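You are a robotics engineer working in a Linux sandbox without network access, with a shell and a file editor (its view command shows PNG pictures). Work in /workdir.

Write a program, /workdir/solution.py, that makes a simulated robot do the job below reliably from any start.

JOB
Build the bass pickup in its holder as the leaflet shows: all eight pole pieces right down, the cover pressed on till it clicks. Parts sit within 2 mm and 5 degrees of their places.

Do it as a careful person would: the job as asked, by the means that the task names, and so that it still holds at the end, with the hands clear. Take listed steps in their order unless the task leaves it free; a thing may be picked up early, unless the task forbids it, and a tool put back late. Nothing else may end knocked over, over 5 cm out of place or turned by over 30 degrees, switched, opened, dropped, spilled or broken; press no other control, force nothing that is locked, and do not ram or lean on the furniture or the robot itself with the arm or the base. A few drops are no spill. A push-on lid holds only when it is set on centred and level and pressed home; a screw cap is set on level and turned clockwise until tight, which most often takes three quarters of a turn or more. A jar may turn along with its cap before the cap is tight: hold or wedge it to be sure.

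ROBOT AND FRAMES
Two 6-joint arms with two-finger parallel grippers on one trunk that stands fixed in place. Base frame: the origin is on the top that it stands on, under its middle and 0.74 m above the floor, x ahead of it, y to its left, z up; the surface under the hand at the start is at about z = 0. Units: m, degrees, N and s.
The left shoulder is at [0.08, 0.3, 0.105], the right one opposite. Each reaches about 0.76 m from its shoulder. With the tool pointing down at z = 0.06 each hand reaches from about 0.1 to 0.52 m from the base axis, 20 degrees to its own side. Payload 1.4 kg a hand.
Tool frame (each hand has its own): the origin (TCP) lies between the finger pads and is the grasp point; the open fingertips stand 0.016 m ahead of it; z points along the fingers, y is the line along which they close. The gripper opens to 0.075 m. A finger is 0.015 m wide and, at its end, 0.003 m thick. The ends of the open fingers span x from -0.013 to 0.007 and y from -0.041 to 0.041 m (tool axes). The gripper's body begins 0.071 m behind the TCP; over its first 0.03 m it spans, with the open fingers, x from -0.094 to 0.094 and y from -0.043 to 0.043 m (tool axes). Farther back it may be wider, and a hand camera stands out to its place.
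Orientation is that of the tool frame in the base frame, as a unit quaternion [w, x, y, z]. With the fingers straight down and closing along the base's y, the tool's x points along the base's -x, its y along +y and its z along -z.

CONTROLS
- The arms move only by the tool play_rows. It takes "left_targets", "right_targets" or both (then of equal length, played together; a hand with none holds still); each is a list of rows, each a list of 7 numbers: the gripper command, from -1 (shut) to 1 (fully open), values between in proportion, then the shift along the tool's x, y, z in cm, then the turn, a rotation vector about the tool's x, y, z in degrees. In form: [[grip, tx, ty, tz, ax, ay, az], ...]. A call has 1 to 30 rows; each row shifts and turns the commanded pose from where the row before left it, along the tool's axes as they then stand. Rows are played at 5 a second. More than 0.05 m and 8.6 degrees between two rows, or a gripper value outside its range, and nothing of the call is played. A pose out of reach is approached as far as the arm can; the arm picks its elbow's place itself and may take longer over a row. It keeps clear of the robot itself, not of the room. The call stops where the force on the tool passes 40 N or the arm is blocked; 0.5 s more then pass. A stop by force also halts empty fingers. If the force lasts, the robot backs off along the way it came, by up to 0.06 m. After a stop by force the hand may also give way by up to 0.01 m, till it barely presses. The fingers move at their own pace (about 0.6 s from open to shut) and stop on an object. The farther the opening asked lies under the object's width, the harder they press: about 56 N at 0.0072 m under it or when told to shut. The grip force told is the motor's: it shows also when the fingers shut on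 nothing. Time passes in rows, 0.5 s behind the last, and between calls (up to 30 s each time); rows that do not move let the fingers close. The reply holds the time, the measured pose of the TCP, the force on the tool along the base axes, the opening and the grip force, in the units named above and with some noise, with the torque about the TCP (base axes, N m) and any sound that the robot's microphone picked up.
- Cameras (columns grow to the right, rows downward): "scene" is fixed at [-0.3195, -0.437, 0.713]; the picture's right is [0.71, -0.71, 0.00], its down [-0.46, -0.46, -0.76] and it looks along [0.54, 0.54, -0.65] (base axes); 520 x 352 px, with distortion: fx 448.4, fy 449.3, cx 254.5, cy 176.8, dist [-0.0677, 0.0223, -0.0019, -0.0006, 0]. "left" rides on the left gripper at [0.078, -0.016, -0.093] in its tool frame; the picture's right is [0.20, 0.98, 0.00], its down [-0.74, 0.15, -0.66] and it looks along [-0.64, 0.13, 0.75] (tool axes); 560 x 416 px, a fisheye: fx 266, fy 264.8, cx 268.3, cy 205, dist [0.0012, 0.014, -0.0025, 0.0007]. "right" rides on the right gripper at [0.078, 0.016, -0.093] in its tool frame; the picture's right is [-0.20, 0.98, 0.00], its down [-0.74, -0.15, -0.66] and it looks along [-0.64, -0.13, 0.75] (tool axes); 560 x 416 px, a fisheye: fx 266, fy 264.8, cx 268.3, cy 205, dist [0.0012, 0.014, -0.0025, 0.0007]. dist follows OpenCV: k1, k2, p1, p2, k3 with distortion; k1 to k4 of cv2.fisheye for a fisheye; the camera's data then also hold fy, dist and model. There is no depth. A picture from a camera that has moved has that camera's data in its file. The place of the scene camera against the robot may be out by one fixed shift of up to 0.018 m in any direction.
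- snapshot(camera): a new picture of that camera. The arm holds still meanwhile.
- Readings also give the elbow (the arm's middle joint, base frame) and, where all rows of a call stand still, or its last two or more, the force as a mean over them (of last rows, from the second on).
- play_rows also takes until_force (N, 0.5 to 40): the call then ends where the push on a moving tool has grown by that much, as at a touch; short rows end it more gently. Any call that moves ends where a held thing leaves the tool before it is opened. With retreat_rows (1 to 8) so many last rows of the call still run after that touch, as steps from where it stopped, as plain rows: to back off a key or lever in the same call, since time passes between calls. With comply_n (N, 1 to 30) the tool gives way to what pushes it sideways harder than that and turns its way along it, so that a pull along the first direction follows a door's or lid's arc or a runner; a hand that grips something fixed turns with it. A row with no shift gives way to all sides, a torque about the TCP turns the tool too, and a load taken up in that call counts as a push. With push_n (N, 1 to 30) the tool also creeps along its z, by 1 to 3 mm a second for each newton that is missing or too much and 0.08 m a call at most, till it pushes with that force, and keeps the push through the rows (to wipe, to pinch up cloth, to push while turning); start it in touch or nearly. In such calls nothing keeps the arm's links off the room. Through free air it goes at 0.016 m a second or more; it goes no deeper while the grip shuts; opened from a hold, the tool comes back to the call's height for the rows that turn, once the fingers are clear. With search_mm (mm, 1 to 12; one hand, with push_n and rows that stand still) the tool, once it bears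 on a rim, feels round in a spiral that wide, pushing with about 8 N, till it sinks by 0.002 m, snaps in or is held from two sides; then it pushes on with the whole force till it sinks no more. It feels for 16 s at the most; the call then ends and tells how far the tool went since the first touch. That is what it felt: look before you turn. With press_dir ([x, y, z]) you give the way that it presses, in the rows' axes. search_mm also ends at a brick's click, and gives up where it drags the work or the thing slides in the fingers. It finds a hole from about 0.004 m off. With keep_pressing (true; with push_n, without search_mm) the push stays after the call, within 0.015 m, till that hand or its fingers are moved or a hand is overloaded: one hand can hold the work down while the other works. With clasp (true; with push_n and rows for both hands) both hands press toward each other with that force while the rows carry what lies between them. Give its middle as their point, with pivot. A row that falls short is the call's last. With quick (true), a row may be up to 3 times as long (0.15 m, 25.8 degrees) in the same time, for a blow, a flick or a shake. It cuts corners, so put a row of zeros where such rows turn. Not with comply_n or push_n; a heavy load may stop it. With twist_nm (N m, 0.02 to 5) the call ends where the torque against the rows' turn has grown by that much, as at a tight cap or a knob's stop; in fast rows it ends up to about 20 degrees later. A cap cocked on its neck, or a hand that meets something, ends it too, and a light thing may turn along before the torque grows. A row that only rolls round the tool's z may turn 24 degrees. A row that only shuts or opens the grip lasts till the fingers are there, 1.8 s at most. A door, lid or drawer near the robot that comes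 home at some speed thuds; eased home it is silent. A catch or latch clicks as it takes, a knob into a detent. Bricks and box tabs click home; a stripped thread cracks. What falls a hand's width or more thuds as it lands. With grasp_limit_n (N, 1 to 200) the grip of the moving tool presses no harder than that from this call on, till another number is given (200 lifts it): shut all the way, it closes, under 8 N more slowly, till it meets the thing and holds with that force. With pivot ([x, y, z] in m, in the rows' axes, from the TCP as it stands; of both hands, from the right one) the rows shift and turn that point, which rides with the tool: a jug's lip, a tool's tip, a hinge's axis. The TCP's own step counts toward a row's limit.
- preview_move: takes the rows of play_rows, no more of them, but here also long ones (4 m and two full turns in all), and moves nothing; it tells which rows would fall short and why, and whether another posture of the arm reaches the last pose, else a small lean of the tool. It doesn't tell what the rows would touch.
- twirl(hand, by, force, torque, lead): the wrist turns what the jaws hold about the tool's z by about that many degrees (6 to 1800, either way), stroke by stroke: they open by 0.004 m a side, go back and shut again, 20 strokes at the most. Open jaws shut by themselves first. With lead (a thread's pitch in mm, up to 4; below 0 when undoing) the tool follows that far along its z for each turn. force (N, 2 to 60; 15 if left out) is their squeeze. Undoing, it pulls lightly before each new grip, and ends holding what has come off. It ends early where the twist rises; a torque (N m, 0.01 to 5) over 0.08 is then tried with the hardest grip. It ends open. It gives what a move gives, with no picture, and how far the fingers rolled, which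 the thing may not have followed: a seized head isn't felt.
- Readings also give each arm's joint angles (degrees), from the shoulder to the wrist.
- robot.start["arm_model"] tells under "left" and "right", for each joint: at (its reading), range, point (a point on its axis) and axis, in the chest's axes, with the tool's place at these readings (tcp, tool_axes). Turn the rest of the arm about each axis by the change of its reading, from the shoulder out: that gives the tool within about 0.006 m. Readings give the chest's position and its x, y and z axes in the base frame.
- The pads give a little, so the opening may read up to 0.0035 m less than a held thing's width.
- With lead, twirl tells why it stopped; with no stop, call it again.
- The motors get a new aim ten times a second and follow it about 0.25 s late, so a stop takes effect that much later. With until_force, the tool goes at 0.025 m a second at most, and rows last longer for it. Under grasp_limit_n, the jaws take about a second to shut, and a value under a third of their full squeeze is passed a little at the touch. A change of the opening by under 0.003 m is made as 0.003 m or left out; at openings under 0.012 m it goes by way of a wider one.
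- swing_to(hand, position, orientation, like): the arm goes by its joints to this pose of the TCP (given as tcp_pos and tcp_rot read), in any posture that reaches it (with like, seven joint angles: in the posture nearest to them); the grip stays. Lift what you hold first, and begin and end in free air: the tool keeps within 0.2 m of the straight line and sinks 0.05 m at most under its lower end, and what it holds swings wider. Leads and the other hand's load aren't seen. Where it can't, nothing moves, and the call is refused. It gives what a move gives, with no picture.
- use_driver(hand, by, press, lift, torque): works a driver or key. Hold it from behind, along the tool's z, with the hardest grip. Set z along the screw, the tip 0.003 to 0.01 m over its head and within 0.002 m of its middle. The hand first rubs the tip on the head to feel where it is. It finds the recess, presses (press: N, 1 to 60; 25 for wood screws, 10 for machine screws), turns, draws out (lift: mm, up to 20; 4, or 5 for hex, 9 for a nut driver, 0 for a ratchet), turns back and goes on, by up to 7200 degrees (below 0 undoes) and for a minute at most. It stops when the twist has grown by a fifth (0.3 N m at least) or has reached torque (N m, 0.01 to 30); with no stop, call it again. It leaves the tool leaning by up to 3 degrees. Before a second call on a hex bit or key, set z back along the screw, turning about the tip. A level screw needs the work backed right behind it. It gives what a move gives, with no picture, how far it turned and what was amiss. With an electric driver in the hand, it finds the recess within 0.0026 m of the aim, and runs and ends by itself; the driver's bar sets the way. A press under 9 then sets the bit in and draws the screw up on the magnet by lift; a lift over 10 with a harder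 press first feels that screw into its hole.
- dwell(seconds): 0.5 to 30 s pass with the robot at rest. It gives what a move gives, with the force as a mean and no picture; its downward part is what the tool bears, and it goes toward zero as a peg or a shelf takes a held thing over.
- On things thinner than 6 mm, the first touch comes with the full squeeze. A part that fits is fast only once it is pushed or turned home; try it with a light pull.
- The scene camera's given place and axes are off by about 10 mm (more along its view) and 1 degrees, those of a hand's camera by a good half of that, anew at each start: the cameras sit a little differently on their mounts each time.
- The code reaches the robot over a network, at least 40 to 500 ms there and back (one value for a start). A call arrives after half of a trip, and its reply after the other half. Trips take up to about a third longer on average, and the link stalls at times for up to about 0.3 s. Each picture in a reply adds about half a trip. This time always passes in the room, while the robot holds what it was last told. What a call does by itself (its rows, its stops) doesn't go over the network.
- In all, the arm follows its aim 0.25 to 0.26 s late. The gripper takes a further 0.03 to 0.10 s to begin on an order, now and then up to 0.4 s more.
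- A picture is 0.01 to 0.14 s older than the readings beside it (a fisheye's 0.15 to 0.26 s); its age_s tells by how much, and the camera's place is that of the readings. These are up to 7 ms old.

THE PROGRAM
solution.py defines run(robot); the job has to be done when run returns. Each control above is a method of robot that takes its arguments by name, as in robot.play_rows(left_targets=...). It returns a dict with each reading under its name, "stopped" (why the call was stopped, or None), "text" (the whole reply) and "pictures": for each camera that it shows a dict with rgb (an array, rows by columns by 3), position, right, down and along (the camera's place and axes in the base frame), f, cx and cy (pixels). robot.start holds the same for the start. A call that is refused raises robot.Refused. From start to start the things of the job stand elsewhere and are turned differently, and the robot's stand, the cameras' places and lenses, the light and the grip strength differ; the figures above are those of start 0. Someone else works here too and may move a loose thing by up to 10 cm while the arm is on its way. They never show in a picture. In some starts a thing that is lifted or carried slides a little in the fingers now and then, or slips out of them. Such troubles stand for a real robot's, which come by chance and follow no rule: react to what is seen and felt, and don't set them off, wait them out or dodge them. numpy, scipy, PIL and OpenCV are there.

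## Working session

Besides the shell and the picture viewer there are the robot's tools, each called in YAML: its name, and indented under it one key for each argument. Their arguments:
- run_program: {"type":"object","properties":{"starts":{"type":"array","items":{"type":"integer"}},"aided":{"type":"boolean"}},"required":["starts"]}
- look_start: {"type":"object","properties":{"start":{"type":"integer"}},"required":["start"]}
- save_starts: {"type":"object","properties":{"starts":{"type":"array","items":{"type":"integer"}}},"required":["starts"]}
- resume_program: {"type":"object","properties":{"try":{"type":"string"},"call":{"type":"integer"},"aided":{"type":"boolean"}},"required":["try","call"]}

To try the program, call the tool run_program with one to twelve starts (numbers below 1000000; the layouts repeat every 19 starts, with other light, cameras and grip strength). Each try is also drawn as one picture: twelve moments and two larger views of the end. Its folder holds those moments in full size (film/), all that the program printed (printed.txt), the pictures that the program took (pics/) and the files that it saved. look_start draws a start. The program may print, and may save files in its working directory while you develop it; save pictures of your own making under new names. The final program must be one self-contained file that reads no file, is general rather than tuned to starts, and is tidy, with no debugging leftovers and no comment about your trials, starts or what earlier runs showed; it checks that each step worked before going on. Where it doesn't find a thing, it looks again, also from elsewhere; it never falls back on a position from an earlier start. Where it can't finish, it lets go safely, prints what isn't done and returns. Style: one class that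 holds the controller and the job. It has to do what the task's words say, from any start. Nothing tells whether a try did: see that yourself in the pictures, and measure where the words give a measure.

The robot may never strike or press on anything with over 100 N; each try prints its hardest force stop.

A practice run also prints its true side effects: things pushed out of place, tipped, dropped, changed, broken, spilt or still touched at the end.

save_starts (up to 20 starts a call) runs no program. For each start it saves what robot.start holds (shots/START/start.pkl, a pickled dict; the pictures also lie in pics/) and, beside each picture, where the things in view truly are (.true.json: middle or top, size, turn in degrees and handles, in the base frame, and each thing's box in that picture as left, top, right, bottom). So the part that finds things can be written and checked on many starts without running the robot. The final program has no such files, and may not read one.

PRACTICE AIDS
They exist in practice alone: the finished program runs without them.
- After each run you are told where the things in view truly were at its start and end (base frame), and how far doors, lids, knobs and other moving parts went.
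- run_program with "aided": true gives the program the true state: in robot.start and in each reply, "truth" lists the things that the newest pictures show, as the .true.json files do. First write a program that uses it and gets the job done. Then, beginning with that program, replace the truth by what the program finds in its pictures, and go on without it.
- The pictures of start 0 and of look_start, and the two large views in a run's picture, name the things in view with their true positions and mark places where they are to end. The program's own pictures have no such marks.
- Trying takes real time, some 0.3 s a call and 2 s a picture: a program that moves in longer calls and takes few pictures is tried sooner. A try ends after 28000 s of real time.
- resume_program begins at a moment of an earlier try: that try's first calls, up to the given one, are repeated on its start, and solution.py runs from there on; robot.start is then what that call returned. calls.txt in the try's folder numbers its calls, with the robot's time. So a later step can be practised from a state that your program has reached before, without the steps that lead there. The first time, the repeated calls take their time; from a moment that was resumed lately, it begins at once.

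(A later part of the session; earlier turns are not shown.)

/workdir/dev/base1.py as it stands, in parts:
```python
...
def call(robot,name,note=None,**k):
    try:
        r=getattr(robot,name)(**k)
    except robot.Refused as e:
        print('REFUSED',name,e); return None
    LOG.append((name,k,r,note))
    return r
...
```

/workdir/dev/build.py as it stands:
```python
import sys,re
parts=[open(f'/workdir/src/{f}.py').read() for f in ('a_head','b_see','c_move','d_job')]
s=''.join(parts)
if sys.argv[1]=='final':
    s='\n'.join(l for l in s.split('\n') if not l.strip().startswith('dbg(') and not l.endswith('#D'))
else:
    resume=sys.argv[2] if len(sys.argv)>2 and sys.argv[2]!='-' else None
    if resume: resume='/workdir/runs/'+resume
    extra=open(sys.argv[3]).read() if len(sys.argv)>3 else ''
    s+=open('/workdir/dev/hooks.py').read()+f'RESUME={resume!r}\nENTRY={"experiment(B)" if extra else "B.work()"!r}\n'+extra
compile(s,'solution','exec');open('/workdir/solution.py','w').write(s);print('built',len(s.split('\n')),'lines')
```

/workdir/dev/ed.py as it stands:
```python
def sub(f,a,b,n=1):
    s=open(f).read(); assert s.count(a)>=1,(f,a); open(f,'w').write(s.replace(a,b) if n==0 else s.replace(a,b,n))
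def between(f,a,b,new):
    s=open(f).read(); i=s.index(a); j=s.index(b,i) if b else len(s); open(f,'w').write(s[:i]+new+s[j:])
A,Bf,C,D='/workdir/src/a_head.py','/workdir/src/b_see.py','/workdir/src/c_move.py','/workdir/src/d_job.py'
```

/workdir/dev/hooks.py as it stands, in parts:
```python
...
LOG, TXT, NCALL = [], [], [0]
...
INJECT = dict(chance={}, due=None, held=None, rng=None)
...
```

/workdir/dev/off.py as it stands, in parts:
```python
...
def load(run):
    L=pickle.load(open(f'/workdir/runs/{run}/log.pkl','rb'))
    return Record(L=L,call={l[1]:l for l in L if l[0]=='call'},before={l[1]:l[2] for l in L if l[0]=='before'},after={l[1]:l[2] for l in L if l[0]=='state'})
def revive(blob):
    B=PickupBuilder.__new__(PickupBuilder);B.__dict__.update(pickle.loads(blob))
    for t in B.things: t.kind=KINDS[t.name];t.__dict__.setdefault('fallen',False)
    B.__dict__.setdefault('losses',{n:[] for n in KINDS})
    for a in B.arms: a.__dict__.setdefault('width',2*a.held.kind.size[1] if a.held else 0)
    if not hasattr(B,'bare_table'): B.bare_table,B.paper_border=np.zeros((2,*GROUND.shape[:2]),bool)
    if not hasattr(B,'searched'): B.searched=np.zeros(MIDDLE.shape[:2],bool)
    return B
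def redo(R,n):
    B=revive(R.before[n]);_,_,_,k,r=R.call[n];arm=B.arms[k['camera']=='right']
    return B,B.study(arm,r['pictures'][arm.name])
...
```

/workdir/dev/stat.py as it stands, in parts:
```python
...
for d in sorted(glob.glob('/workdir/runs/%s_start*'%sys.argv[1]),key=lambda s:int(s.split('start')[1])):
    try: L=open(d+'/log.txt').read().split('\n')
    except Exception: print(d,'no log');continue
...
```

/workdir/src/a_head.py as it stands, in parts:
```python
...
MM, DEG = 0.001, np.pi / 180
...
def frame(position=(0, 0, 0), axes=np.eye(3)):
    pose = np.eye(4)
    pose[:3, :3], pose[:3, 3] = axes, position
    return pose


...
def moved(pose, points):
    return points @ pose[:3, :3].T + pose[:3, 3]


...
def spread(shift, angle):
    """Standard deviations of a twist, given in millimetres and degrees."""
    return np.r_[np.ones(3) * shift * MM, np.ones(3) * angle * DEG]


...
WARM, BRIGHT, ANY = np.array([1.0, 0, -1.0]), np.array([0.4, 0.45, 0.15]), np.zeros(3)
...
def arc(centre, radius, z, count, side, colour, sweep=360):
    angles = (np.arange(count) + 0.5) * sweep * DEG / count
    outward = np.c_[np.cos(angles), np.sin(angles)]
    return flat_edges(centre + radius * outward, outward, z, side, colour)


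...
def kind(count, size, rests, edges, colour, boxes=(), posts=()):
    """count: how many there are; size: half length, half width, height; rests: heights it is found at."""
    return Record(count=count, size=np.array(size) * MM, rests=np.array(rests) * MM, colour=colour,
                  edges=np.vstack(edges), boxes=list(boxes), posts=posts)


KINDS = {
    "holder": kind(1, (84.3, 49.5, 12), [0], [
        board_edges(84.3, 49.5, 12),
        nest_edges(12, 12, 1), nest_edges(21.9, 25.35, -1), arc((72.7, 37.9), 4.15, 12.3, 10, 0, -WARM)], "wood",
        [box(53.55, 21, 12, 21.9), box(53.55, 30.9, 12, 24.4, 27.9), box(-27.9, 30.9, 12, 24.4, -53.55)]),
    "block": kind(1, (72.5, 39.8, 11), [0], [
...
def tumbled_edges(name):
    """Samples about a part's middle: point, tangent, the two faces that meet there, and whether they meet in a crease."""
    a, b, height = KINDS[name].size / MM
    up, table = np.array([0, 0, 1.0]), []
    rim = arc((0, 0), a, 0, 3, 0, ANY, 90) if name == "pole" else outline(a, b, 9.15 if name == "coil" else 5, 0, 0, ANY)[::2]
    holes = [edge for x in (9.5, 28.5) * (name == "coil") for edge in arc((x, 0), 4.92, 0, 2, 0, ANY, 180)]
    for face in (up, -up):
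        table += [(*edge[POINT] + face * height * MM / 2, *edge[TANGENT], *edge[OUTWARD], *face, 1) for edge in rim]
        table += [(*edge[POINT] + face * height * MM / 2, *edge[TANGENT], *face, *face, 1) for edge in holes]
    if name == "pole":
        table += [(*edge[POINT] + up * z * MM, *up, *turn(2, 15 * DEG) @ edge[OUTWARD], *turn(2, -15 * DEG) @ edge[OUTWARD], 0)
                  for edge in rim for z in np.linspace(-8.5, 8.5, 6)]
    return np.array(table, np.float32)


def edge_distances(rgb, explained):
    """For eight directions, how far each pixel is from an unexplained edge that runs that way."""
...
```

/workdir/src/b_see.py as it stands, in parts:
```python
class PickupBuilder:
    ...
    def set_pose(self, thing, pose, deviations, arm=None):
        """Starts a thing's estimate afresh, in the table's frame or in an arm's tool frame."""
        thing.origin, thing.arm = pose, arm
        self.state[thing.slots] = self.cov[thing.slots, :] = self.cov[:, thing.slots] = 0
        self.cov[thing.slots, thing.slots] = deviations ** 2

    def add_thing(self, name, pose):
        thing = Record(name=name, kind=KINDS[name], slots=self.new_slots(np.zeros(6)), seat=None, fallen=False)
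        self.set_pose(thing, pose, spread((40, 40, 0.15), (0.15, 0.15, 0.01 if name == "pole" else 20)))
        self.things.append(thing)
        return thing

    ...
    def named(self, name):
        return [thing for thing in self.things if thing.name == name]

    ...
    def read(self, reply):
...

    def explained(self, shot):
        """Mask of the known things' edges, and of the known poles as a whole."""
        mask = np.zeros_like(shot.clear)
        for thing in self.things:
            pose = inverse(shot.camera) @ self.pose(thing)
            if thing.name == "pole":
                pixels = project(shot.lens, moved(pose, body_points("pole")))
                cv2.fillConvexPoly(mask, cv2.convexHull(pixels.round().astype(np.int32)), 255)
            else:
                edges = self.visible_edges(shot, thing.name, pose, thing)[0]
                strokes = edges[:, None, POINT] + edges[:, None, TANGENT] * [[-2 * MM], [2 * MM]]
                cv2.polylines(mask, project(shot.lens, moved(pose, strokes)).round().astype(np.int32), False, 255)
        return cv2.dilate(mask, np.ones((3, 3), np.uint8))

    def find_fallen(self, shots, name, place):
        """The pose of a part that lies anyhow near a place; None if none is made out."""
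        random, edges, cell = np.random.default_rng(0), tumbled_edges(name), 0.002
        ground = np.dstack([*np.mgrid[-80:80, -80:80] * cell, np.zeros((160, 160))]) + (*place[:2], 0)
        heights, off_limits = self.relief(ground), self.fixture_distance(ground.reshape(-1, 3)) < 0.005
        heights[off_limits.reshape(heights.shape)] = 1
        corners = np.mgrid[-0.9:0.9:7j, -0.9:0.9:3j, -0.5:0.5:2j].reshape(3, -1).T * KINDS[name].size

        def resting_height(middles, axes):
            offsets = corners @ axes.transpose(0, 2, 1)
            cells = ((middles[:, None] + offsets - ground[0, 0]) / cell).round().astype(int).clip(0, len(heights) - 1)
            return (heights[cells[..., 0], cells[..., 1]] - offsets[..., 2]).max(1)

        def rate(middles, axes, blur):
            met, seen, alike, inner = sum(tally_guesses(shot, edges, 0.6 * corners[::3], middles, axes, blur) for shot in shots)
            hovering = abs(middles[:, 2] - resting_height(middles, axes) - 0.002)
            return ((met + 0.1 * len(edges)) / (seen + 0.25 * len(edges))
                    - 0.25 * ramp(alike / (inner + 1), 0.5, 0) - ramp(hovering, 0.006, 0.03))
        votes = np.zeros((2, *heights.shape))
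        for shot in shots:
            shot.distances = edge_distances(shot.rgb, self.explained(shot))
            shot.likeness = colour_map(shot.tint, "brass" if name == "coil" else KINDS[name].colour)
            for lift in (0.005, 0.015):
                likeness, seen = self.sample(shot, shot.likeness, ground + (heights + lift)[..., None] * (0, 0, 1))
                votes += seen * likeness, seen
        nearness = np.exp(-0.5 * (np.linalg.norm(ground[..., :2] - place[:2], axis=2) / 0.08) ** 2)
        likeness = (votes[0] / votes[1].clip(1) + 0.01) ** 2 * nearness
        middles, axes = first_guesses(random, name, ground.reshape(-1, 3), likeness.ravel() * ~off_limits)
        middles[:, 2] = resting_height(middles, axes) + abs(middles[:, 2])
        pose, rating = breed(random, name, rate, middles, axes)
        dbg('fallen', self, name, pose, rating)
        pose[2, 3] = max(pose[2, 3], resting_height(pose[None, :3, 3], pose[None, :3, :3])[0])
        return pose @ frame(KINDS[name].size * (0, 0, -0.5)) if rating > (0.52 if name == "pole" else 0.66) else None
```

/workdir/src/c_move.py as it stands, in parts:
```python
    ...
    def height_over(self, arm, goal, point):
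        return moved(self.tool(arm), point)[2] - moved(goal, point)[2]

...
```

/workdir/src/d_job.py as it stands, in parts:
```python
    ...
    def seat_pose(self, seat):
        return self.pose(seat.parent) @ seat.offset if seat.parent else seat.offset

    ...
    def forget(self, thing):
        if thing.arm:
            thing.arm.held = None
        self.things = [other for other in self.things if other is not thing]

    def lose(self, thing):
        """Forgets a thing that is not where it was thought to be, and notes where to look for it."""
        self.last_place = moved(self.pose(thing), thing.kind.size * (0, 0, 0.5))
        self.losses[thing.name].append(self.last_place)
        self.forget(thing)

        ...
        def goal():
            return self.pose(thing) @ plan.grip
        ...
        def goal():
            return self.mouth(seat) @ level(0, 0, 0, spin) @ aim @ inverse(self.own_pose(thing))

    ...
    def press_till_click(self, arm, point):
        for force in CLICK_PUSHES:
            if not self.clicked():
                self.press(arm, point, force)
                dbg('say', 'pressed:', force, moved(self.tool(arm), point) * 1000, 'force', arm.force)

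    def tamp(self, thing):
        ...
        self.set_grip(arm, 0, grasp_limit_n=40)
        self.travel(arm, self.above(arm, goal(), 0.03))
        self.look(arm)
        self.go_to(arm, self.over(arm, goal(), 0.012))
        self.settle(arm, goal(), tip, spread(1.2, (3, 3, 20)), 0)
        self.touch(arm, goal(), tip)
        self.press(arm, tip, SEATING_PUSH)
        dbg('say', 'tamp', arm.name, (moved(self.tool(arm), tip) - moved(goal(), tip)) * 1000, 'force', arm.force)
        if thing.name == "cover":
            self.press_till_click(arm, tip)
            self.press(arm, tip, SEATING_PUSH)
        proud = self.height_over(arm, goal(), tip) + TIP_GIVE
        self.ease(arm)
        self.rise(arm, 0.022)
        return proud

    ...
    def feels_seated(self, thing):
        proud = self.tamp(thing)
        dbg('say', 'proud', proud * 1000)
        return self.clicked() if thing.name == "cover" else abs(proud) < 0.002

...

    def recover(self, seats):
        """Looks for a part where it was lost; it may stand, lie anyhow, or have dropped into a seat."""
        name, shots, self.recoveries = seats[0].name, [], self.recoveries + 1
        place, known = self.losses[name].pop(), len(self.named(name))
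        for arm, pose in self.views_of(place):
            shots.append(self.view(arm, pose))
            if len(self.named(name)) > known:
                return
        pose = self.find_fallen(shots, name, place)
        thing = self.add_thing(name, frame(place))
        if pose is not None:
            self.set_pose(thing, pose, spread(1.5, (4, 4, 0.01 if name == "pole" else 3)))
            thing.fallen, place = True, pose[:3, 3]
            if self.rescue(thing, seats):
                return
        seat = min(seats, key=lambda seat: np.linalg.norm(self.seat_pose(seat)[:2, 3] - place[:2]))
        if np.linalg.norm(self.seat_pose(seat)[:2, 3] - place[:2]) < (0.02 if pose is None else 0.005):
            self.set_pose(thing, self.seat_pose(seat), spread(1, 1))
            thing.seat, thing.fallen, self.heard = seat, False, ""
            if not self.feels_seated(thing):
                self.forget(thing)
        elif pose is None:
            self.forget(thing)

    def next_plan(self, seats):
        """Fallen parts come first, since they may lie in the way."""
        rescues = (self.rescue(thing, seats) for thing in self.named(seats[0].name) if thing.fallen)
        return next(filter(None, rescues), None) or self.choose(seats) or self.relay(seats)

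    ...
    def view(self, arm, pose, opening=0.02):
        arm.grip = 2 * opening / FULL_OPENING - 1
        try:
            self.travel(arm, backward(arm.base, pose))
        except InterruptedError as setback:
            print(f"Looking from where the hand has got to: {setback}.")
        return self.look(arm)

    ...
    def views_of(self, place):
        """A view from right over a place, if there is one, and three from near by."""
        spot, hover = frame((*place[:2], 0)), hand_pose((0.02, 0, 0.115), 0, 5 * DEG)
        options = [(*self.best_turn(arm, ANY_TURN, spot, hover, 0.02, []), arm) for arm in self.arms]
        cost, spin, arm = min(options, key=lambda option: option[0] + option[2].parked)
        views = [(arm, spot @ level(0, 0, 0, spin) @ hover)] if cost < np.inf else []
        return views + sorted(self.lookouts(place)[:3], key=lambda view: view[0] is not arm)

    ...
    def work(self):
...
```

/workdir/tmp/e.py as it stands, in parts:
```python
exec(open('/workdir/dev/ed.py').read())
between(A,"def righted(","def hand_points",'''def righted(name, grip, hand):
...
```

```bash
cd /workdir; grep -H "SETBACK\|GIVE UP" runs/02[12479]_*/log.txt | grep -v "is gone" | sed 's/runs\///; s/\/log.txt//' | awk '{k=$1; $1="";$2=""; c[k]=c[k] ";" $0} END{for(k in c) print k, substr(c[k],1,260)}' | sort; cat tmp/d3.py
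```

```text
021_start26: ;  SETBACK the plate does not go in
021_start33: ;  SETBACK the plate does not go in
021_start33:254 ;  the fingers did not get round the pole
022_start24: ;  SETBACK a coil had to be moved nearer first
022_start24:134 ;  UP no coil was found within reach
022_start36: ;  SETBACK a part slipped out of the fingers
022_start37: ;  SETBACK the fingers did not get round the coil;  SETBACK a part slipped out of the fingers;  SETBACK a part slipped out of the fingers
022_start37:137 ;  UP no coil was found within reach
022_start45: ;  SETBACK a part slipped out of the fingers
024_start43: ;  SETBACK a coil had to be moved nearer first
024_start55:200 ;  the fingers did not get round the pole
024_start55:229 ;  the fingers did not get round the pole
024_start57:237 ;  the pole does not go in
024_start60:260 ;  the fingers did not get round the cover
024_start62: ;  SETBACK a part slipped out of the fingers;  GIVE UP no plate was found within reach
027_start67:140 ;  the pole is not right down in its seat
027_start67:245 ;  the pole does not go in
027_start67:307 ;  the pole does not go in
027_start67:361 ;  the pole does not go in
027_start67:427 ;  the pole does not go in
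027_start67:494 ;  the pole does not go in
027_start67:550 ;  the pole does not go in
027_start67:614 ;  the pole does not go in
027_start67:671 ;  the pole does not go in;  UP the pole does not go in
027_start75:109 ;  the fingers did not get round the pole
027_start75:121 ;  the fingers did not get round the pole
027_start75:135 ;  the fingers did not get round the pole
027_start75:147 ;  the fingers did not get round the pole
027_start75:159 ;  the fingers did not get round the pole
027_start75:174 ;  the fingers did not get round the pole
027_start75:187 ;  the fingers did not get round the pole;  UP the fingers did not get round the pole
029_start76: ;  SETBACK the fingers missed the plate;  GIVE UP no plate was found within reach
029_start79:270 ;  the fingers did not get round the cover
029_start81: ;  SETBACK a coil had to be moved nearer first
exec(open('/workdir/dev/off.py').read())
drops=pickle.load(open('tmp/drops028.pkl','rb'));cache={};part=int(sys.argv[1]);mode=sys.argv[2]
if mode=='pos': drops=[d for d in drops if d[3] and not (d[1]=='coil' and d[3]['centre'][2]<0.008) and not (d[1]=='pole' and d[3]['tilt']<5)]
else: drops=[d for d in drops if not (d[0]=='028_start1' and d[2][0]>100)][::2]
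for run,name,ns,u in drops[part::2]:
    R=cache.get(run) or load(run);cache={run:R};shots=[]
    for n in ns:
        B,s=redo(R,n);shots.append(s)
    place=revive(R.before[ns[0]]).last_place
    if mode=='pos':
        t0=time.time();P,m=B.find_fallen(shots,name,place);tilt=np.degrees(np.arccos(abs(P[2,2])))
        al=[v for r in R.call.values() if r[1] in ns for v in r[4]['truth'] if v['name']==u['name']];v=min(al,key=lambda v:np.linalg.norm(P[:3,3]-v['centre']))
        print(run[4:],ns[0],name,'%.2f'%m,((P[:3,3]-v['centre'])*1000).round(1),'tilt %.0f/%d'%(tilt,v['tilt']),'' if v['centre']==u['centre'] else 'OTHER','%.0fs'%(time.time()-t0),flush=True)
    else:
        out=''
        for other in HANDLING:
            if other!=name and not (other=="plate" and B.seated("plate")):
                P,m=B.find_fallen(shots,other,place);out+=' %s %.2f %s t%.0f'%(other,m,(P[:3,3]*1000).round(),np.degrees(np.arccos(abs(P[2,2]))))
        print(run[4:],ns[0],out,flush=True)
```

```bash
cd /workdir; python3 - <<'E'
exec(open('/workdir/dev/ed.py').read())
sub(A,'''    holes = [edge for x in (9.5, 28.5) * (name == "coil") for edge in arc((x, 0), 4.92, 0, 2, 0, ANY, 180)]
''','''    holes = [edge for x in (9.5, 28.5) for edge in
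             {"coil": arc((x, 0), 4.92, 0, 2, 0, ANY, 180), "cover": arc((x, 12), 5.37, 0, 4, 0, ANY)}.get(name, ())]
''')
sub(Bf,'''    def explained(self, shot):
        """Mask of the known things' edges, and of the known poles as a whole."""
        mask = np.zeros_like(shot.clear)
        for thing in self.things:
''','''    def explained(self, shot, things):
        """Mask of some things' edges, and of poles as a whole."""
        mask = np.zeros_like(shot.clear)
        for thing in things:
''')
sub(Bf,'''        """The pose of a part that lies anyhow near a place; None if none is made out."""''','''        """The likeliest pose of a part that lies anyhow near a place, and its rating."""''')
sub(Bf,'''        votes = np.zeros((2, *heights.shape))
        for shot in shots:
            shot.distances = edge_distances(shot.rgb, self.explained(shot))''','''        votes, uncovered = np.zeros((2, *heights.shape)), [thing for thing in self.things if not (thing.seat and name == "cover")]
        for shot in shots:
            shot.distances = edge_distances(shot.rgb, self.explained(shot, uncovered))''')
sub(Bf,'''        return pose @ frame(KINDS[name].size * (0, 0, -0.5)) if rating > (0.52 if name == "pole" else 0.66) else None''','''        return pose @ frame(KINDS[name].size * (0, 0, -0.5)), rating''')
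E
cat > tmp/k4.py <<'E'
exec(open('/workdir/dev/off.py').read())
cases=[('030_start0',260,'cover'),('030_start2',309,'cover'),('030_start2',371,'cover'),('030_start2',195,'pole'),('030_start2',195,'cover'),('030_start8',254,'cover'),('030_start6',204,'cover'),('030_start11',174,'cover')]
for run,last,name in cases[int(sys.argv[1])::2]:
    R=load(run);ns=[n for n in sorted(R.before) if n<=last][-4:];shots=[]
    for n in ns:
        B,s=redo(R,n);shots.append(s)
    place=revive(R.before[ns[0]]).last_place
    P,m=B.find_fallen(shots,name,place);c=moved(P,KINDS[name].size*(0,0,.5))
    al=[v for n in ns for v in R.call[n][4]['truth'] if name in v['name'] and 'block' not in v['name']]
    v=min(al,key=lambda v:np.linalg.norm(c-v['centre'])) if al else None
    print(run,last,name,'%.2f'%m,c*1000,'tilt %.0f'%np.degrees(np.arccos(abs(P[2,2]))),v and ((c-v['centre'])*1000,v['tilt']),flush=True)
E
python3 tmp/k4.py 0 & python3 tmp/k4.py 1; wait
```

```text
030_start0 260 cover 0.67 [265.77  74.51  47.75] tilt 18 (array([-1.23,  0.51,  5.75]), 14)
030_start2 309 cover 0.76 [311.64  23.59  40.08] tilt 8 (array([-1.36, -0.41, -0.92]), 9)
030_start2 195 pole 0.43 [295.03  38.74  46.58] tilt 77 (array([-0.97,  0.74,  2.58]), 82)
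030_start2 371 cover 0.73 [311.28  24.38  42.07] tilt 9 (array([-2.72,  0.38,  2.07]), 7)
030_start8 254 cover 0.40 [ 412.87 -116.03   48.23] tilt 37 (array([-2.13, 50.97, 39.23]), 0)
030_start2 195 cover 0.40 [197.07 170.59  29.2 ] tilt 5 (array([-220.93,  359.59,   20.2 ]), 0)
030_start11 174 cover 0.36 [281.67  31.91  42.95] tilt 18 (array([-120.33,  198.91,   33.95]), 0)
030_start6 204 cover 0.44 [213.56 157.67  39.25] tilt 17 (array([-206.44,  299.67,   30.25]), 0)
```

```bash
cd /workdir; python3 - <<'E'
exec(open('/workdir/dev/ed.py').read())
sub(Bf,'''        pose[2, 3] = max(pose[2, 3], resting_height(pose[None, :3, 3], pose[None, :3, :3])[0])''','''        pose[2, 3] += np.clip(resting_height(pose[None, :3, 3], pose[None, :3, :3])[0] - pose[2, 3], 0, 0.0015)''')
sub(D,'''        """Forgets a thing that is not where it was thought to be, and notes where to look for it."""
        self.last_place = moved(self.pose(thing), thing.kind.size * (0, 0, 0.5))
        self.losses[thing.name].append(self.last_place)
''','''        """Forgets a thing that is not where it was thought to be; notes where to look, and whether it is likely to have fallen."""
        self.last_place = moved(self.pose(thing), thing.kind.size * (0, 0, 0.5))
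        self.losses[thing.name].append((self.last_place, bool(thing.arm or thing.seat or thing.fallen)))
''')
between(D,'    def recover(self, seats):','    def next_plan','''    def recover(self, seats):
        """Looks for a part where it was lost; it may stand, lie anyhow, or have dropped into a seat."""
        name, shots, self.recoveries = seats[0].name, [], self.recoveries + 1
        (place, likely), known = self.losses[name].pop(), len(self.named(name))
        for arm, pose in self.views_of(place):
            shots.append(self.view(arm, pose))
            if len(self.named(name)) > known:
                return
        pose, rating = self.find_fallen(shots, name, place)
        found, thing = rating > (0.52 if name == "pole" else 0.66) - 0.14 * likely, self.add_thing(name, pose)
        for seat in seats:
            home = self.seat_pose(seat)
            if (np.linalg.norm((pose - home)[:3, 3]) < 0.004 and pose[2, 2] > np.cos(8 * DEG) if found
                    else likely and np.linalg.norm(place[:2] - home[:2, 3]) < 0.009):
                self.set_pose(thing, home, spread(1, 1))
                thing.seat, self.heard = seat, ""
                if self.feels_seated(thing):
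                    return
        self.set_pose(thing, pose, spread(1.5, (4, 4, 0.01 if name == "pole" else 3)))
        thing.seat, thing.fallen = None, True
        if not found:
            self.forget(thing)

''')
sub(D,'''        if thing.name == "cover":
            self.press_till_click(arm, tip)''','''        if thing.name == "cover" and self.height_over(arm, goal(), tip) < 0.0035:
            self.press_till_click(arm, tip)''')
E
sed -n '/def recover/,/def next_plan/p' src/d_job.py | head -5; cat dev/ed.py; (python3 tmp/pl3.py 0 > tmp/p0.txt 2>&1 & python3 tmp/pl3.py 1 > tmp/p1.txt 2>&1; wait; cat tmp/p0.txt tmp/p1.txt | cut -c1-200)
```

```text
    def recover(self, seats):
        """Looks for a part where it was lost; it may stand, lie anyhow, or have dropped into a seat."""
        name, shots, self.recoveries = seats[0].name, [], self.recoveries + 1
        (place, likely), known = self.losses[name].pop(), len(self.named(name))
        for arm, pose in self.views_of(place):
def sub(f,a,b,n=1):
    s=open(f).read(); assert s.count(a)>=1,(f,a); open(f,'w').write(s.replace(a,b) if n==0 else s.replace(a,b,n))
def between(f,a,b,new):
    s=open(f).read(); i=s.index(a); j=s.index(b,i) if b else len(s); open(f,'w').write(s[:i]+new+s[j:])
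A,Bf,C,D='/workdir/src/a_head.py','/workdir/src/b_see.py','/workdir/src/c_move.py','/workdir/src/d_job.py'
Traceback (most recent call last):
  File "/workdir/tmp/pl3.py", line 19, in <module>
    B.fill=fill;B.park=lambda a:0;B.build();print(st,'%.3f'%B.pose(H)[1,3],txt,'%.0fs'%(time.time()-t0),flush=True)
                                  ~~~~~~~^^
  File "src", line 1979, in build
  File "/workdir/tmp/pl3.py", line 14, in fill
    e1=B.readings_for(p.arm,B.pose(p.thing)@level(0,0,0,p.spin)@p.grip)[2]/DEG;e2=B.readings_for(p.arm,B.seat_pose(p.seat)@level(0,0,0,B.seat_turn(p.arm,p.seat,p.grip)[1])@p.grip)[2]/DEG;txt+=" %s%d/%
                                                        ^^^^^^
AttributeError: 'types.SimpleNamespace' object has no attribute 'spin'
Traceback (most recent call last):
  File "/workdir/tmp/pl3.py", line 19, in <module>
    B.fill=fill;B.park=lambda a:0;B.build();print(st,'%.3f'%B.pose(H)[1,3],txt,'%.0fs'%(time.time()-t0),flush=True)
                                  ~~~~~~~^^
  File "src", line 1979, in build
  File "/workdir/tmp/pl3.py", line 14, in fill
    e1=B.readings_for(p.arm,B.pose(p.thing)@level(0,0,0,p.spin)@p.grip)[2]/DEG;e2=B.readings_for(p.arm,B.seat_pose(p.seat)@level(0,0,0,B.seat_turn(p.arm,p.seat,p.grip)[1])@p.grip)[2]/DEG;txt+=" %s%d/%
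                                                        ^^^^^^
AttributeError: 'types.SimpleNamespace' object has no attribute 'spin'
```

```bash
cd /workdir; sed -i 's/B.pose(p.thing)@level(0,0,0,p.spin)@p.grip/B.pose(p.thing)@p.grip/' tmp/pl3.py; (python3 tmp/pl3.py 0 > tmp/p0.txt 2>&1 & python3 tmp/pl3.py 1 > tmp/p1.txt 2>&1; wait; cat tmp/p0.txt tmp/p1.txt | cut -c1-200); cat > tmp/x7.py <<'E'
def experiment(B):
    n=lambda: sum('INJECTED' in l for l in TXT)
    INJECT['seed']=7
    INJECT['chance']={k:(lambda B,p=p: p*(n()<3)) for k,p in dict(plate=0.6,coil=0.35,pole=0.12,cover=0.5).items()}
    B.work()
E
python3 dev/build.py dev - tmp/x7.py
```

```text
0 0.074  l5/2 | l0/1 l5/2 | l5/1 l5/1 l10/2 l10/2 | r5/2 r10/3 r10/4 r15/4 | r5/2 | 10s
2 0.025  l5/2 | l10/1 l10/2 | l5/1 r5/1 r10/2 r10/2 | r5/2 r10/2 r5/4 r10/4 | r5/2 | 8s
4 0.125  l5/1 | l5/1 l10/2 | l5/1 l5/1 l10/2 r20/5 | l10/3 l15/4 l15/4 l20/5 | l15/4(-30,24) | 11s
6 0.024  l5/1 | l5/1 l5/2 | r5/1 r5/1 r10/2 r10/2 | r10/2 r5/3 r5/3 r10/4 | r5/2 | 7s
8 0.076  l5/1 | l5/1 l5/2 | l5/1 l5/1 l10/2 r10/2 | r10/2 l10/4 r10/4 r15/4 | r10/3 | 9s
10 -0.026  l5/2 | r5/1 l15/3 | r5/1 r5/1 r10/2 r10/2 | r5/2 r5/3 r5/3 r5/4 | r5/2 | 7s
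12 0.075  l5/1 | l5/1 l5/2 | l5/1 l5/1 r10/2 r15/4 | r10/3 l10/4 r10/4 r15/5 | r10/3 | 11s
14 0.125  l5/2 | l5/1 l5/2 | r30/9 l5/1 l5/2 l10/3 | l10/3 l10/3 l20/5 r15/4(58,-30) | r20/4 | 11s
16 0.024  l5/1 | l5/1 l5/2 | l5/1 r5/1 r10/2 r10/2 | r10/2 r5/3 r5/3 r5/5 | r5/2 | 9s
18 -0.075  r5/1 | r10/2 l20/5 | r-16/6 r5/1 r10/2 r5/2 | r5/2 r5/3 r5/3 r5/3 | r10/2 | 7s
1 0.075  l5/1 | l5/1 l5/2 | l-10/5 l5/1 r10/2 r15/3 | r10/2 l10/3 l10/4 r10/4 | r10/2 | 13s
3 0.225  l0/2 | l5/2 l5/2 | l5/1 l5/1 l5/1 l5/2 | l10/2 l5/3 l5/3 l10/5 | l0/5(-32,29) | 10s
5 0.124  l5/1 | l5/2 X(coil [array([0.15, 0.27])] relay (array([0.2 , 0.12]), 'left', np.float64(-28.0), np.float64(0.03348365875343069), np.float64(9.261028120508648))) l5/1 l5/1 l15/3 l10/3 | r20/5(
7 0.024  l5/2 | l5/1 l5/2 | l5/1 r5/2 r10/2 r10/2 | r5/1 r10/2 r5/3 r10/4 | r5/2 | 8s
9 0.025  l5/1 | l5/1 l10/3 | r-16/8 r5/1 r10/2 r10/2 | r5/3 r10/3 r5/4 r10/4 | r10/3 | 8s
11 0.074  l5/1 | l5/1 l5/2 | l5/1 l5/1 l10/2 r10/2 | r10/2 r10/3 l10/4 r15/5 | r10/2 | 9s
13 0.025  l5/1 | l0/2 l10/2 | l5/1 r5/2 r10/2 r10/2 | r10/2 r10/3 r5/4 r10/4 | r5/3 | 9s
15 0.025  l5/2 | l5/2 r10/2 | r5/1 r5/2 r10/2 r10/3 | r5/3 r5/3 r5/4 X(pole [] relay None) r5/2 | 7s
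17 0.123  l5/1 | l5/1 l10/2 | l5/1 l5/1 l5/2 l10/2 | l10/2 l10/3 l20/4 r15/4(5,-29) | l20/4 | 7s
built 2105 lines
```

run_program:
  starts: [88,89,90,91,92,93,94,98]
  aided: true

```text
start 88: the program ran to its end; ended at 921 s after 394 calls; force stops 0; side effects: none; picture: runs/031_start88/film.png
truly, at the start (base frame, m): pickup baseplate middle [0.265, 0.239, 0.023], turned -68.0 degrees; pickup coil middle [0.387, 0.205, 0.007], turned -66.0 degrees; pickup coil middle [0.17, 0.153, 0.007], turned -84.0 degrees; pole piece middle [0.168, 0.038, 0.011], turned 39.0 degrees; pole piece middle [0.274, -0.113, 0.015], turned -91.0 degrees; pole piece middle [0.08, -0.068, 0.011], turned 129.0 degrees; pole piece middle [0.231, -0.26, 0.011], turned 27.0 degrees; pole piece middle [0.319, -0.078, 0.015], turned -91.0 degrees; pole piece middle [0.318, -0.114, 0.015], turned -91.0 degrees; pole piece middle [0.317, -0.15, 0.015], turned -91.0 degrees; pole piece middle [0.316, -0.186, 0.015], turned -91.0 degrees; pickup cover middle [0.43, -0.131, 0.009], turned -76.0 degrees; plate rest middle [0.265, 0.239, 0.009], turned -68.0 degrees; leaflet middle [0.566, 0.157, 0.133], turned -88.0 degrees; pole block middle [0.296, -0.132, 0.006], turned -91.0 degrees
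truly, at the end (base frame, m): pickup baseplate middle [0.312, 0.075, 0.027], turned -90.0 degrees; pickup coil middle [0.324, 0.074, 0.032], turned -90.0 degrees; pickup coil middle [0.3, 0.075, 0.032], turned -90.0 degrees; pole piece middle [0.3, 0.103, 0.036], turned 113.0 degrees; pole piece middle [0.3, 0.046, 0.036], turned -70.0 degrees; pole piece middle [0.299, 0.065, 0.036], turned -122.0 degrees; pole piece middle [0.3, 0.084, 0.036], turned -80.0 degrees; pole piece middle [0.323, 0.103, 0.036], turned -20.0 degrees; pole piece middle [0.323, 0.065, 0.036], turned -33.0 degrees; pole piece middle [0.324, 0.084, 0.036], turned -35.0 degrees; pole piece middle [0.323, 0.046, 0.036], turned -106.0 degrees; pickup cover middle [0.312, 0.075, 0.034], turned -90.0 degrees; plate rest middle [0.265, 0.239, 0.009], turned -68.0 degrees; pole block middle [0.298, -0.129, 0.006], turned -91.0 degrees; leaflet middle [0.566, 0.157, 0.133], turned -88.0 degrees
Going on after a setback: a part slipped out of the fingers.
Going on after a setback: a pole had to be set down elsewhere first.
Going on after a setback: the fingers missed the pole.
Going on after a setback: a pole had to be set down elsewhere first.
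Going on after a setback: a move was cut short.
Done: all parts are seated and the cover has clicked.

start 89: the program ran to its end; ended at 261 s after 89 calls; force stops 0; side effects: none; picture: runs/031_start89/film.png
truly, at the start (base frame, m): pickup baseplate middle [0.358, 0.236, 0.023], turned -118.0 degrees; pickup coil middle [0.422, 0.103, 0.007], turned -178.0 degrees; pickup coil middle [0.15, 0.153, 0.007], turned -90.0 degrees; pole piece middle [0.275, -0.162, 0.015], turned -90.0 degrees; pole piece middle [0.319, -0.126, 0.015], turned -90.0 degrees; pole piece middle [0.319, -0.162, 0.015], turned -90.0 degrees; pole piece middle [0.368, -0.081, 0.011], turned 30.0 degrees; pole piece middle [0.243, -0.27, 0.011], turned 26.0 degrees; pickup cover middle [0.436, -0.162, 0.009], turned -86.0 degrees; plate rest middle [0.358, 0.236, 0.009], turned -118.0 degrees; pole block middle [0.297, -0.18, 0.006], turned -90.0 degrees; leaflet middle [0.596, 0.042, 0.133], turned -85.0 degrees
truly, at the end (base frame, m): pickup baseplate middle [0.364, 0.168, 0.012], turned -174.0 degrees; pickup coil middle [0.422, 0.103, 0.007], turned -178.0 degrees; pickup coil middle [0.15, 0.153, 0.007], turned -90.0 degrees; pole piece middle [0.275, -0.162, 0.015], turned -90.0 degrees; pole piece middle [0.221, -0.225, 0.011], turned -1.0 degrees; pole piece middle [0.319, -0.162, 0.015], turned -90.0 degrees; pole piece middle [0.243, -0.27, 0.011], turned 26.0 degrees; pickup cover middle [0.436, -0.162, 0.009], turned -86.0 degrees; plate rest middle [0.357, 0.24, 0.009], turned -120.0 degrees; pole block middle [0.297, -0.18, 0.006], turned -90.0 degrees
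Going on after a setback: a part slipped out of the fingers.
Giving up: no plate was found within reach. Not done: 1 x plate, 2 x coil, 8 x pole, 1 x cover, the cover's click.

start 90: the program ran to its end; ended at 329 s after 105 calls; force stops 0; side effects: none; picture: runs/031_start90/film.png
truly, at the start (base frame, m): pickup baseplate middle [0.242, 0.353, 0.023], turned -70.0 degrees; pickup coil middle [0.401, 0.23, 0.007], turned -17.0 degrees; pickup coil middle [0.181, 0.194, 0.007], turned -163.0 degrees; pole piece middle [0.085, 0.047, 0.011], turned 170.0 degrees; pole piece middle [0.254, -0.099, 0.015], turned -96.0 degrees; pole piece middle [0.172, -0.198, 0.011], turned 77.0 degrees; pole piece middle [0.306, -0.032, 0.015], turned -96.0 degrees; pole piece middle [0.302, -0.068, 0.015], turned -96.0 degrees; pole piece middle [0.323, -0.103, 0.011], turned 23.0 degrees; pole piece middle [0.294, -0.139, 0.015], turned -96.0 degrees; pickup cover middle [0.464, -0.073, 0.009], turned -128.0 degrees; leaflet middle [0.591, 0.232, 0.133], turned -88.0 degrees; plate rest middle [0.242, 0.353, 0.009], turned -70.0 degrees; pole block middle [0.278, -0.083, 0.006], turned -96.0 degrees
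truly, at the end (base frame, m): pickup baseplate middle [0.275, 0.374, 0.015], turned -67.0 degrees; pickup coil middle [0.401, 0.23, 0.007], turned -17.0 degrees; pickup coil middle [0.181, 0.194, 0.007], turned -163.0 degrees; pole piece middle [0.225, 0.132, 0.011], turned 167.0 degrees; pole piece middle [0.085, 0.047, 0.011], turned 170.0 degrees; pole piece middle [0.254, -0.099, 0.015], turned -96.0 degrees; pole piece middle [0.172, -0.198, 0.011], turned 77.0 degrees; pole piece middle [0.306, -0.032, 0.015], turned -96.0 degrees; pole piece middle [0.302, -0.068, 0.015], turned -96.0 degrees; pole piece middle [0.323, -0.103, 0.011], turned 23.0 degrees; pole piece middle [0.294, -0.139, 0.015], turned -96.0 degrees; pickup cover middle [0.464, -0.073, 0.009], turned -128.0 degrees; plate rest middle [0.24, 0.352, 0.009], turned -69.0 degrees; pole block middle [0.278, -0.083, 0.006], turned -96.0 degrees; leaflet middle [0.591, 0.232, 0.133], turned -88.0 degrees
Going on after a setback: a part slipped out of the fingers.
Going on after a setback: a part slipped out of the fingers.
Giving up: no plate was found within reach. Not done: 1 x plate, 2 x coil, 8 x pole, 1 x cover, the cover's click.

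start 91: the program ran to its end; ended at 210 s after 83 calls; force stops 0; side effects: none; picture: runs/031_start91/film.png
truly, at the start (base frame, m): pickup baseplate middle [0.198, 0.173, 0.023], turned -125.0 degrees; pickup coil middle [0.41, -0.073, 0.007], turned 41.0 degrees; pickup coil middle [0.423, 0.055, 0.007], turned 102.0 degrees; pole piece middle [0.108, -0.053, 0.011], turned 76.0 degrees; pole piece middle [0.158, -0.169, 0.011], turned 49.0 degrees; pole piece middle [0.135, -0.079, 0.011], turned -179.0 degrees; pole piece middle [0.224, -0.248, 0.011], turned 64.0 degrees; pole piece middle [0.319, -0.126, 0.015], turned -90.0 degrees; pole piece middle [0.319, -0.162, 0.015], turned -90.0 degrees; pole piece middle [0.319, -0.198, 0.015], turned -90.0 degrees; pole piece middle [0.319, -0.234, 0.015], turned -90.0 degrees; pickup cover middle [0.396, -0.224, 0.009], turned -91.0 degrees; pole block middle [0.297, -0.18, 0.006], turned -90.0 degrees; plate rest middle [0.198, 0.173, 0.009], turned -125.0 degrees; leaflet middle [0.624, -0.035, 0.133], turned -93.0 degrees
truly, at the end (base frame, m): pickup baseplate middle [0.23, 0.134, 0.005], turned -125.0 degrees; pickup coil middle [0.41, -0.073, 0.007], turned 41.0 degrees; pickup coil middle [0.423, 0.055, 0.007], turned 102.0 degrees; pole piece middle [0.108, -0.053, 0.011], turned 76.0 degrees; pole piece middle [0.158, -0.169, 0.011], turned 49.0 degrees; pole piece middle [0.135, -0.079, 0.011], turned -179.0 degrees; pole piece middle [0.224, -0.248, 0.011], turned 64.0 degrees; pole piece middle [0.319, -0.126, 0.015], turned -90.0 degrees; pole piece middle [0.319, -0.162, 0.015], turned -90.0 degrees; pole piece middle [0.319, -0.198, 0.015], turned -90.0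 degrees; pole piece middle [0.319, -0.234, 0.015], turned -90.0 degrees; pickup cover middle [0.396, -0.224, 0.009], turned -91.0 degrees; plate rest middle [0.197, 0.175, 0.009], turned -124.0 degrees; pole block middle [0.297, -0.18, 0.006], turned -90.0 degrees
Going on after a setback: a part slipped out of the fingers.
Giving up: no plate was found within reach. Not done: 1 x plate, 2 x coil, 8 x pole, 1 x cover, the cover's click.

start 92: the program ran to its end; ended at 624 s after 297 calls; force stops 0; side effects: none; picture: runs/031_start92/film.png
truly, at the start (base frame, m): pickup baseplate middle [0.228, 0.225, 0.023], turned -69.0 degrees; pickup coil middle [0.178, 0.088, 0.007], turned -131.0 degrees; pickup coil middle [0.363, 0.173, 0.007], turned 114.0 degrees; pole piece middle [0.172, -0.074, 0.011], turned -33.0 degrees; pole piece middle [0.251, -0.172, 0.011], turned 18.0 degrees; pole piece middle [0.068, -0.149, 0.011], turned 145.0 degrees; pole piece middle [0.215, -0.145, 0.011], turned 17.0 degrees; pole piece middle [0.39, 0.003, 0.011], turned 38.0 degrees; pole piece middle [0.319, -0.162, 0.015], turned -90.0 degrees; pole piece middle [0.376, -0.208, 0.011], turned 154.0 degrees; pole piece middle [0.319, -0.234, 0.015], turned -90.0 degrees; pickup cover middle [0.409, -0.123, 0.009], turned -78.0 degrees; pole block middle [0.297, -0.18, 0.006], turned -90.0 degrees; plate rest middle [0.228, 0.225, 0.009], turned -69.0 degrees; leaflet middle [0.593, 0.037, 0.133], turned -98.0 degrees
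truly, at the end (base frame, m): pickup baseplate middle [0.312, 0.025, 0.027], turned -90.0 degrees; pickup coil middle [0.299, 0.024, 0.032], turned -90.0 degrees; pickup coil middle [0.323, 0.024, 0.032], turned 90.0 degrees; pole piece middle [0.299, 0.053, 0.036], turned 26.0 degrees; pole piece middle [0.323, 0.053, 0.036], turned 113.0 degrees; pole piece middle [0.299, -0.004, 0.036], turned -16.0 degrees; pole piece middle [0.323, -0.004, 0.036], turned 2.0 degrees; pole piece middle [0.323, 0.015, 0.036], turned -28.0 degrees; pole piece middle [0.299, 0.015, 0.036], turned -164.0 degrees; pole piece middle [0.323, 0.034, 0.036], turned -109.0 degrees; pickup cover middle [0.312, 0.025, 0.034], turned -90.0 degrees; plate rest middle [0.228, 0.225, 0.009], turned -69.0 degrees; pole block middle [0.299, -0.178, 0.006], turned -90.0 degrees
Going on after a setback: a move was cut short.
Going on after a setback: a part slipped out of the fingers.
Done: all parts are seated and the cover has clicked.

start 93: the program ran to its end; ended at 283 s after 109 calls; force stops 0; side effects: none; picture: runs/031_start93/film.png
truly, at the start (base frame, m): pickup baseplate middle [0.319, 0.36, 0.023], turned -124.0 degrees; pickup coil middle [0.411, 0.143, 0.007], turned -28.0 degrees; pickup coil middle [0.447, 0.209, 0.007], turned -6.0 degrees; pole piece middle [0.291, -0.035, 0.015], turned -85.0 degrees; pole piece middle [0.377, -0.082, 0.011], turned -171.0 degrees; pole piece middle [0.42, -0.122, 0.011], turned 153.0 degrees; pickup cover middle [0.444, 0.0, 0.009], turned -62.0 degrees; plate rest middle [0.319, 0.36, 0.009], turned -124.0 degrees; leaflet middle [0.618, 0.158, 0.133], turned -88.0 degrees; pole block middle [0.273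, -0.091, 0.006], turned -85.0 degrees
truly, at the end (base frame, m): pickup baseplate middle [0.345, 0.25, 0.005], turned 162.0 degrees; pickup coil middle [0.411, 0.143, 0.007], turned -28.0 degrees; pole piece middle [0.42, -0.122, 0.011], turned 153.0 degrees; pickup cover middle [0.444, 0.0, 0.009], turned -62.0 degrees; plate rest middle [0.317, 0.362, 0.009], turned -122.0 degrees; pole block middle [0.273, -0.091, 0.006], turned -85.0 degrees
Going on after a setback: a part slipped out of the fingers.
Going on after a setback: a part slipped out of the fingers.
Giving up: no plate was found within reach. Not done: 1 x plate, 2 x coil, 8 x pole, 1 x cover, the cover's click.

start 94: the program ran to its end; ended at 245 s after 91 calls; force stops 0; side effects: none; picture: runs/031_start94/film.png
truly, at the start (base frame, m): pickup baseplate middle [0.166, 0.064, 0.023], turned -110.0 degrees; pickup coil middle [0.425, -0.012, 0.007], turned 169.0 degrees; pickup coil middle [0.391, 0.101, 0.007], turned 73.0 degrees; pole piece middle [0.153, -0.171, 0.011], turned 7.0 degrees; pole piece middle [0.177, -0.243, 0.011], turned -168.0 degrees; pole piece middle [0.205, -0.393, 0.011], turned -25.0 degrees; pole piece middle [0.319, -0.226, 0.015], turned -90.0 degrees; pole piece middle [0.319, -0.262, 0.015], turned -90.0 degrees; pole piece middle [0.319, -0.298, 0.015], turned -90.0 degrees; pole piece middle [0.417, -0.362, 0.011], turned 16.0 degrees; pickup cover middle [0.428, -0.256, 0.009], turned -12.0 degrees; pole block middle [0.297, -0.28, 0.006], turned -90.0 degrees; leaflet middle [0.599, -0.14, 0.133], turned -89.0 degrees
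truly, at the end (base frame, m): pickup baseplate middle [0.213, 0.031, 0.005], turned -147.0 degrees; pole piece middle [0.153, -0.171, 0.011], turned 7.0 degrees; pole piece middle [0.177, -0.243, 0.011], turned -168.0 degrees; pole piece middle [0.205, -0.393, 0.011], turned -25.0 degrees; pole piece middle [0.319, -0.226, 0.015], turned -90.0 degrees; pole piece middle [0.319, -0.262, 0.015], turned -90.0 degrees; pole piece middle [0.319, -0.298, 0.015], turned -90.0 degrees; pole piece middle [0.417, -0.362, 0.011], turned 16.0 degrees; pickup cover middle [0.428, -0.256, 0.009], turned -12.0 degrees; pole block middle [0.297, -0.28, 0.006], turned -90.0 degrees; plate rest middle [0.144, 0.076, 0.009], turned -127.0 degrees; leaflet middle [0.599, -0.14, 0.133], turned -89.0 degrees
Going on after a setback: the plate is gone.
Going on after a setback: a part slipped out of the fingers.
Giving up: no plate was found within reach. Not done: 1 x plate, 2 x coil, 8 x pole, 1 x cover, the cover's click.

start 98: the program ran to its end; ended at 669 s after 298 calls; force stops 0; side effects: none; picture: runs/031_start98/film.png
truly, at the start (base frame, m): pickup baseplate middle [0.184, 0.355, 0.023], turned -81.0 degrees; pickup coil middle [0.443, 0.218, 0.007], turned -90.0 degrees; pickup coil middle [0.181, 0.186, 0.007], turned 19.0 degrees; pole piece middle [0.299, 0.115, 0.011], turned -152.0 degrees; pole piece middle [0.187, 0.131, 0.011], turned 52.0 degrees; pole piece middle [0.223, 0.009, 0.011], turned -146.0 degrees; pole piece middle [0.087, 0.006, 0.011], turned -166.0 degrees; pole piece middle [0.227, 0.139, 0.011], turned 63.0 degrees; pole piece middle [0.319, 0.038, 0.015], turned -90.0 degrees; pole piece middle [0.46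, 0.099, 0.011], turned -80.0 degrees; pole piece middle [0.319, -0.034, 0.015], turned -90.0 degrees; pickup cover middle [0.44, 0.001, 0.009], turned -109.0 degrees; leaflet middle [0.606, 0.161, 0.133], turned -89.0 degrees; plate rest middle [0.184, 0.355, 0.009], turned -81.0 degrees; pole block middle [0.297, 0.02, 0.006], turned -90.0 degrees
truly, at the end (base frame, m): pickup baseplate middle [0.312, 0.225, 0.027], turned 90.0 degrees; pole piece middle [0.3, 0.234, 0.036], turned -66.0 degrees; pole piece middle [0.3, 0.215, 0.036], turned 96.0 degrees; pole piece middle [0.3, 0.196, 0.036], turned -78.0 degrees; pole piece middle [0.324, 0.215, 0.036], turned -75.0 degrees; pole piece middle [0.3, 0.253, 0.036], turned 105.0 degrees; pole piece middle [0.324, 0.196, 0.036], turned -47.0 degrees; pole piece middle [0.324, 0.253, 0.036], turned -1.0 degrees; pole piece middle [0.324, 0.234, 0.036], turned -54.0 degrees; pickup cover middle [0.312, 0.225, 0.034], turned 90.0 degrees; plate rest middle [0.185, 0.355, 0.009], turned -81.0 degrees; pole block middle [0.298, 0.019, 0.006], turned -90.0 degrees; leaflet middle [0.606, 0.161, 0.133], turned -89.0 degrees
Going on after a setback: a part slipped out of the fingers.
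Going on after a setback: a part slipped out of the fingers.
Going on after a setback: a part slipped out of the fingers.
Done: all parts are seated and the cover has clicked.
```

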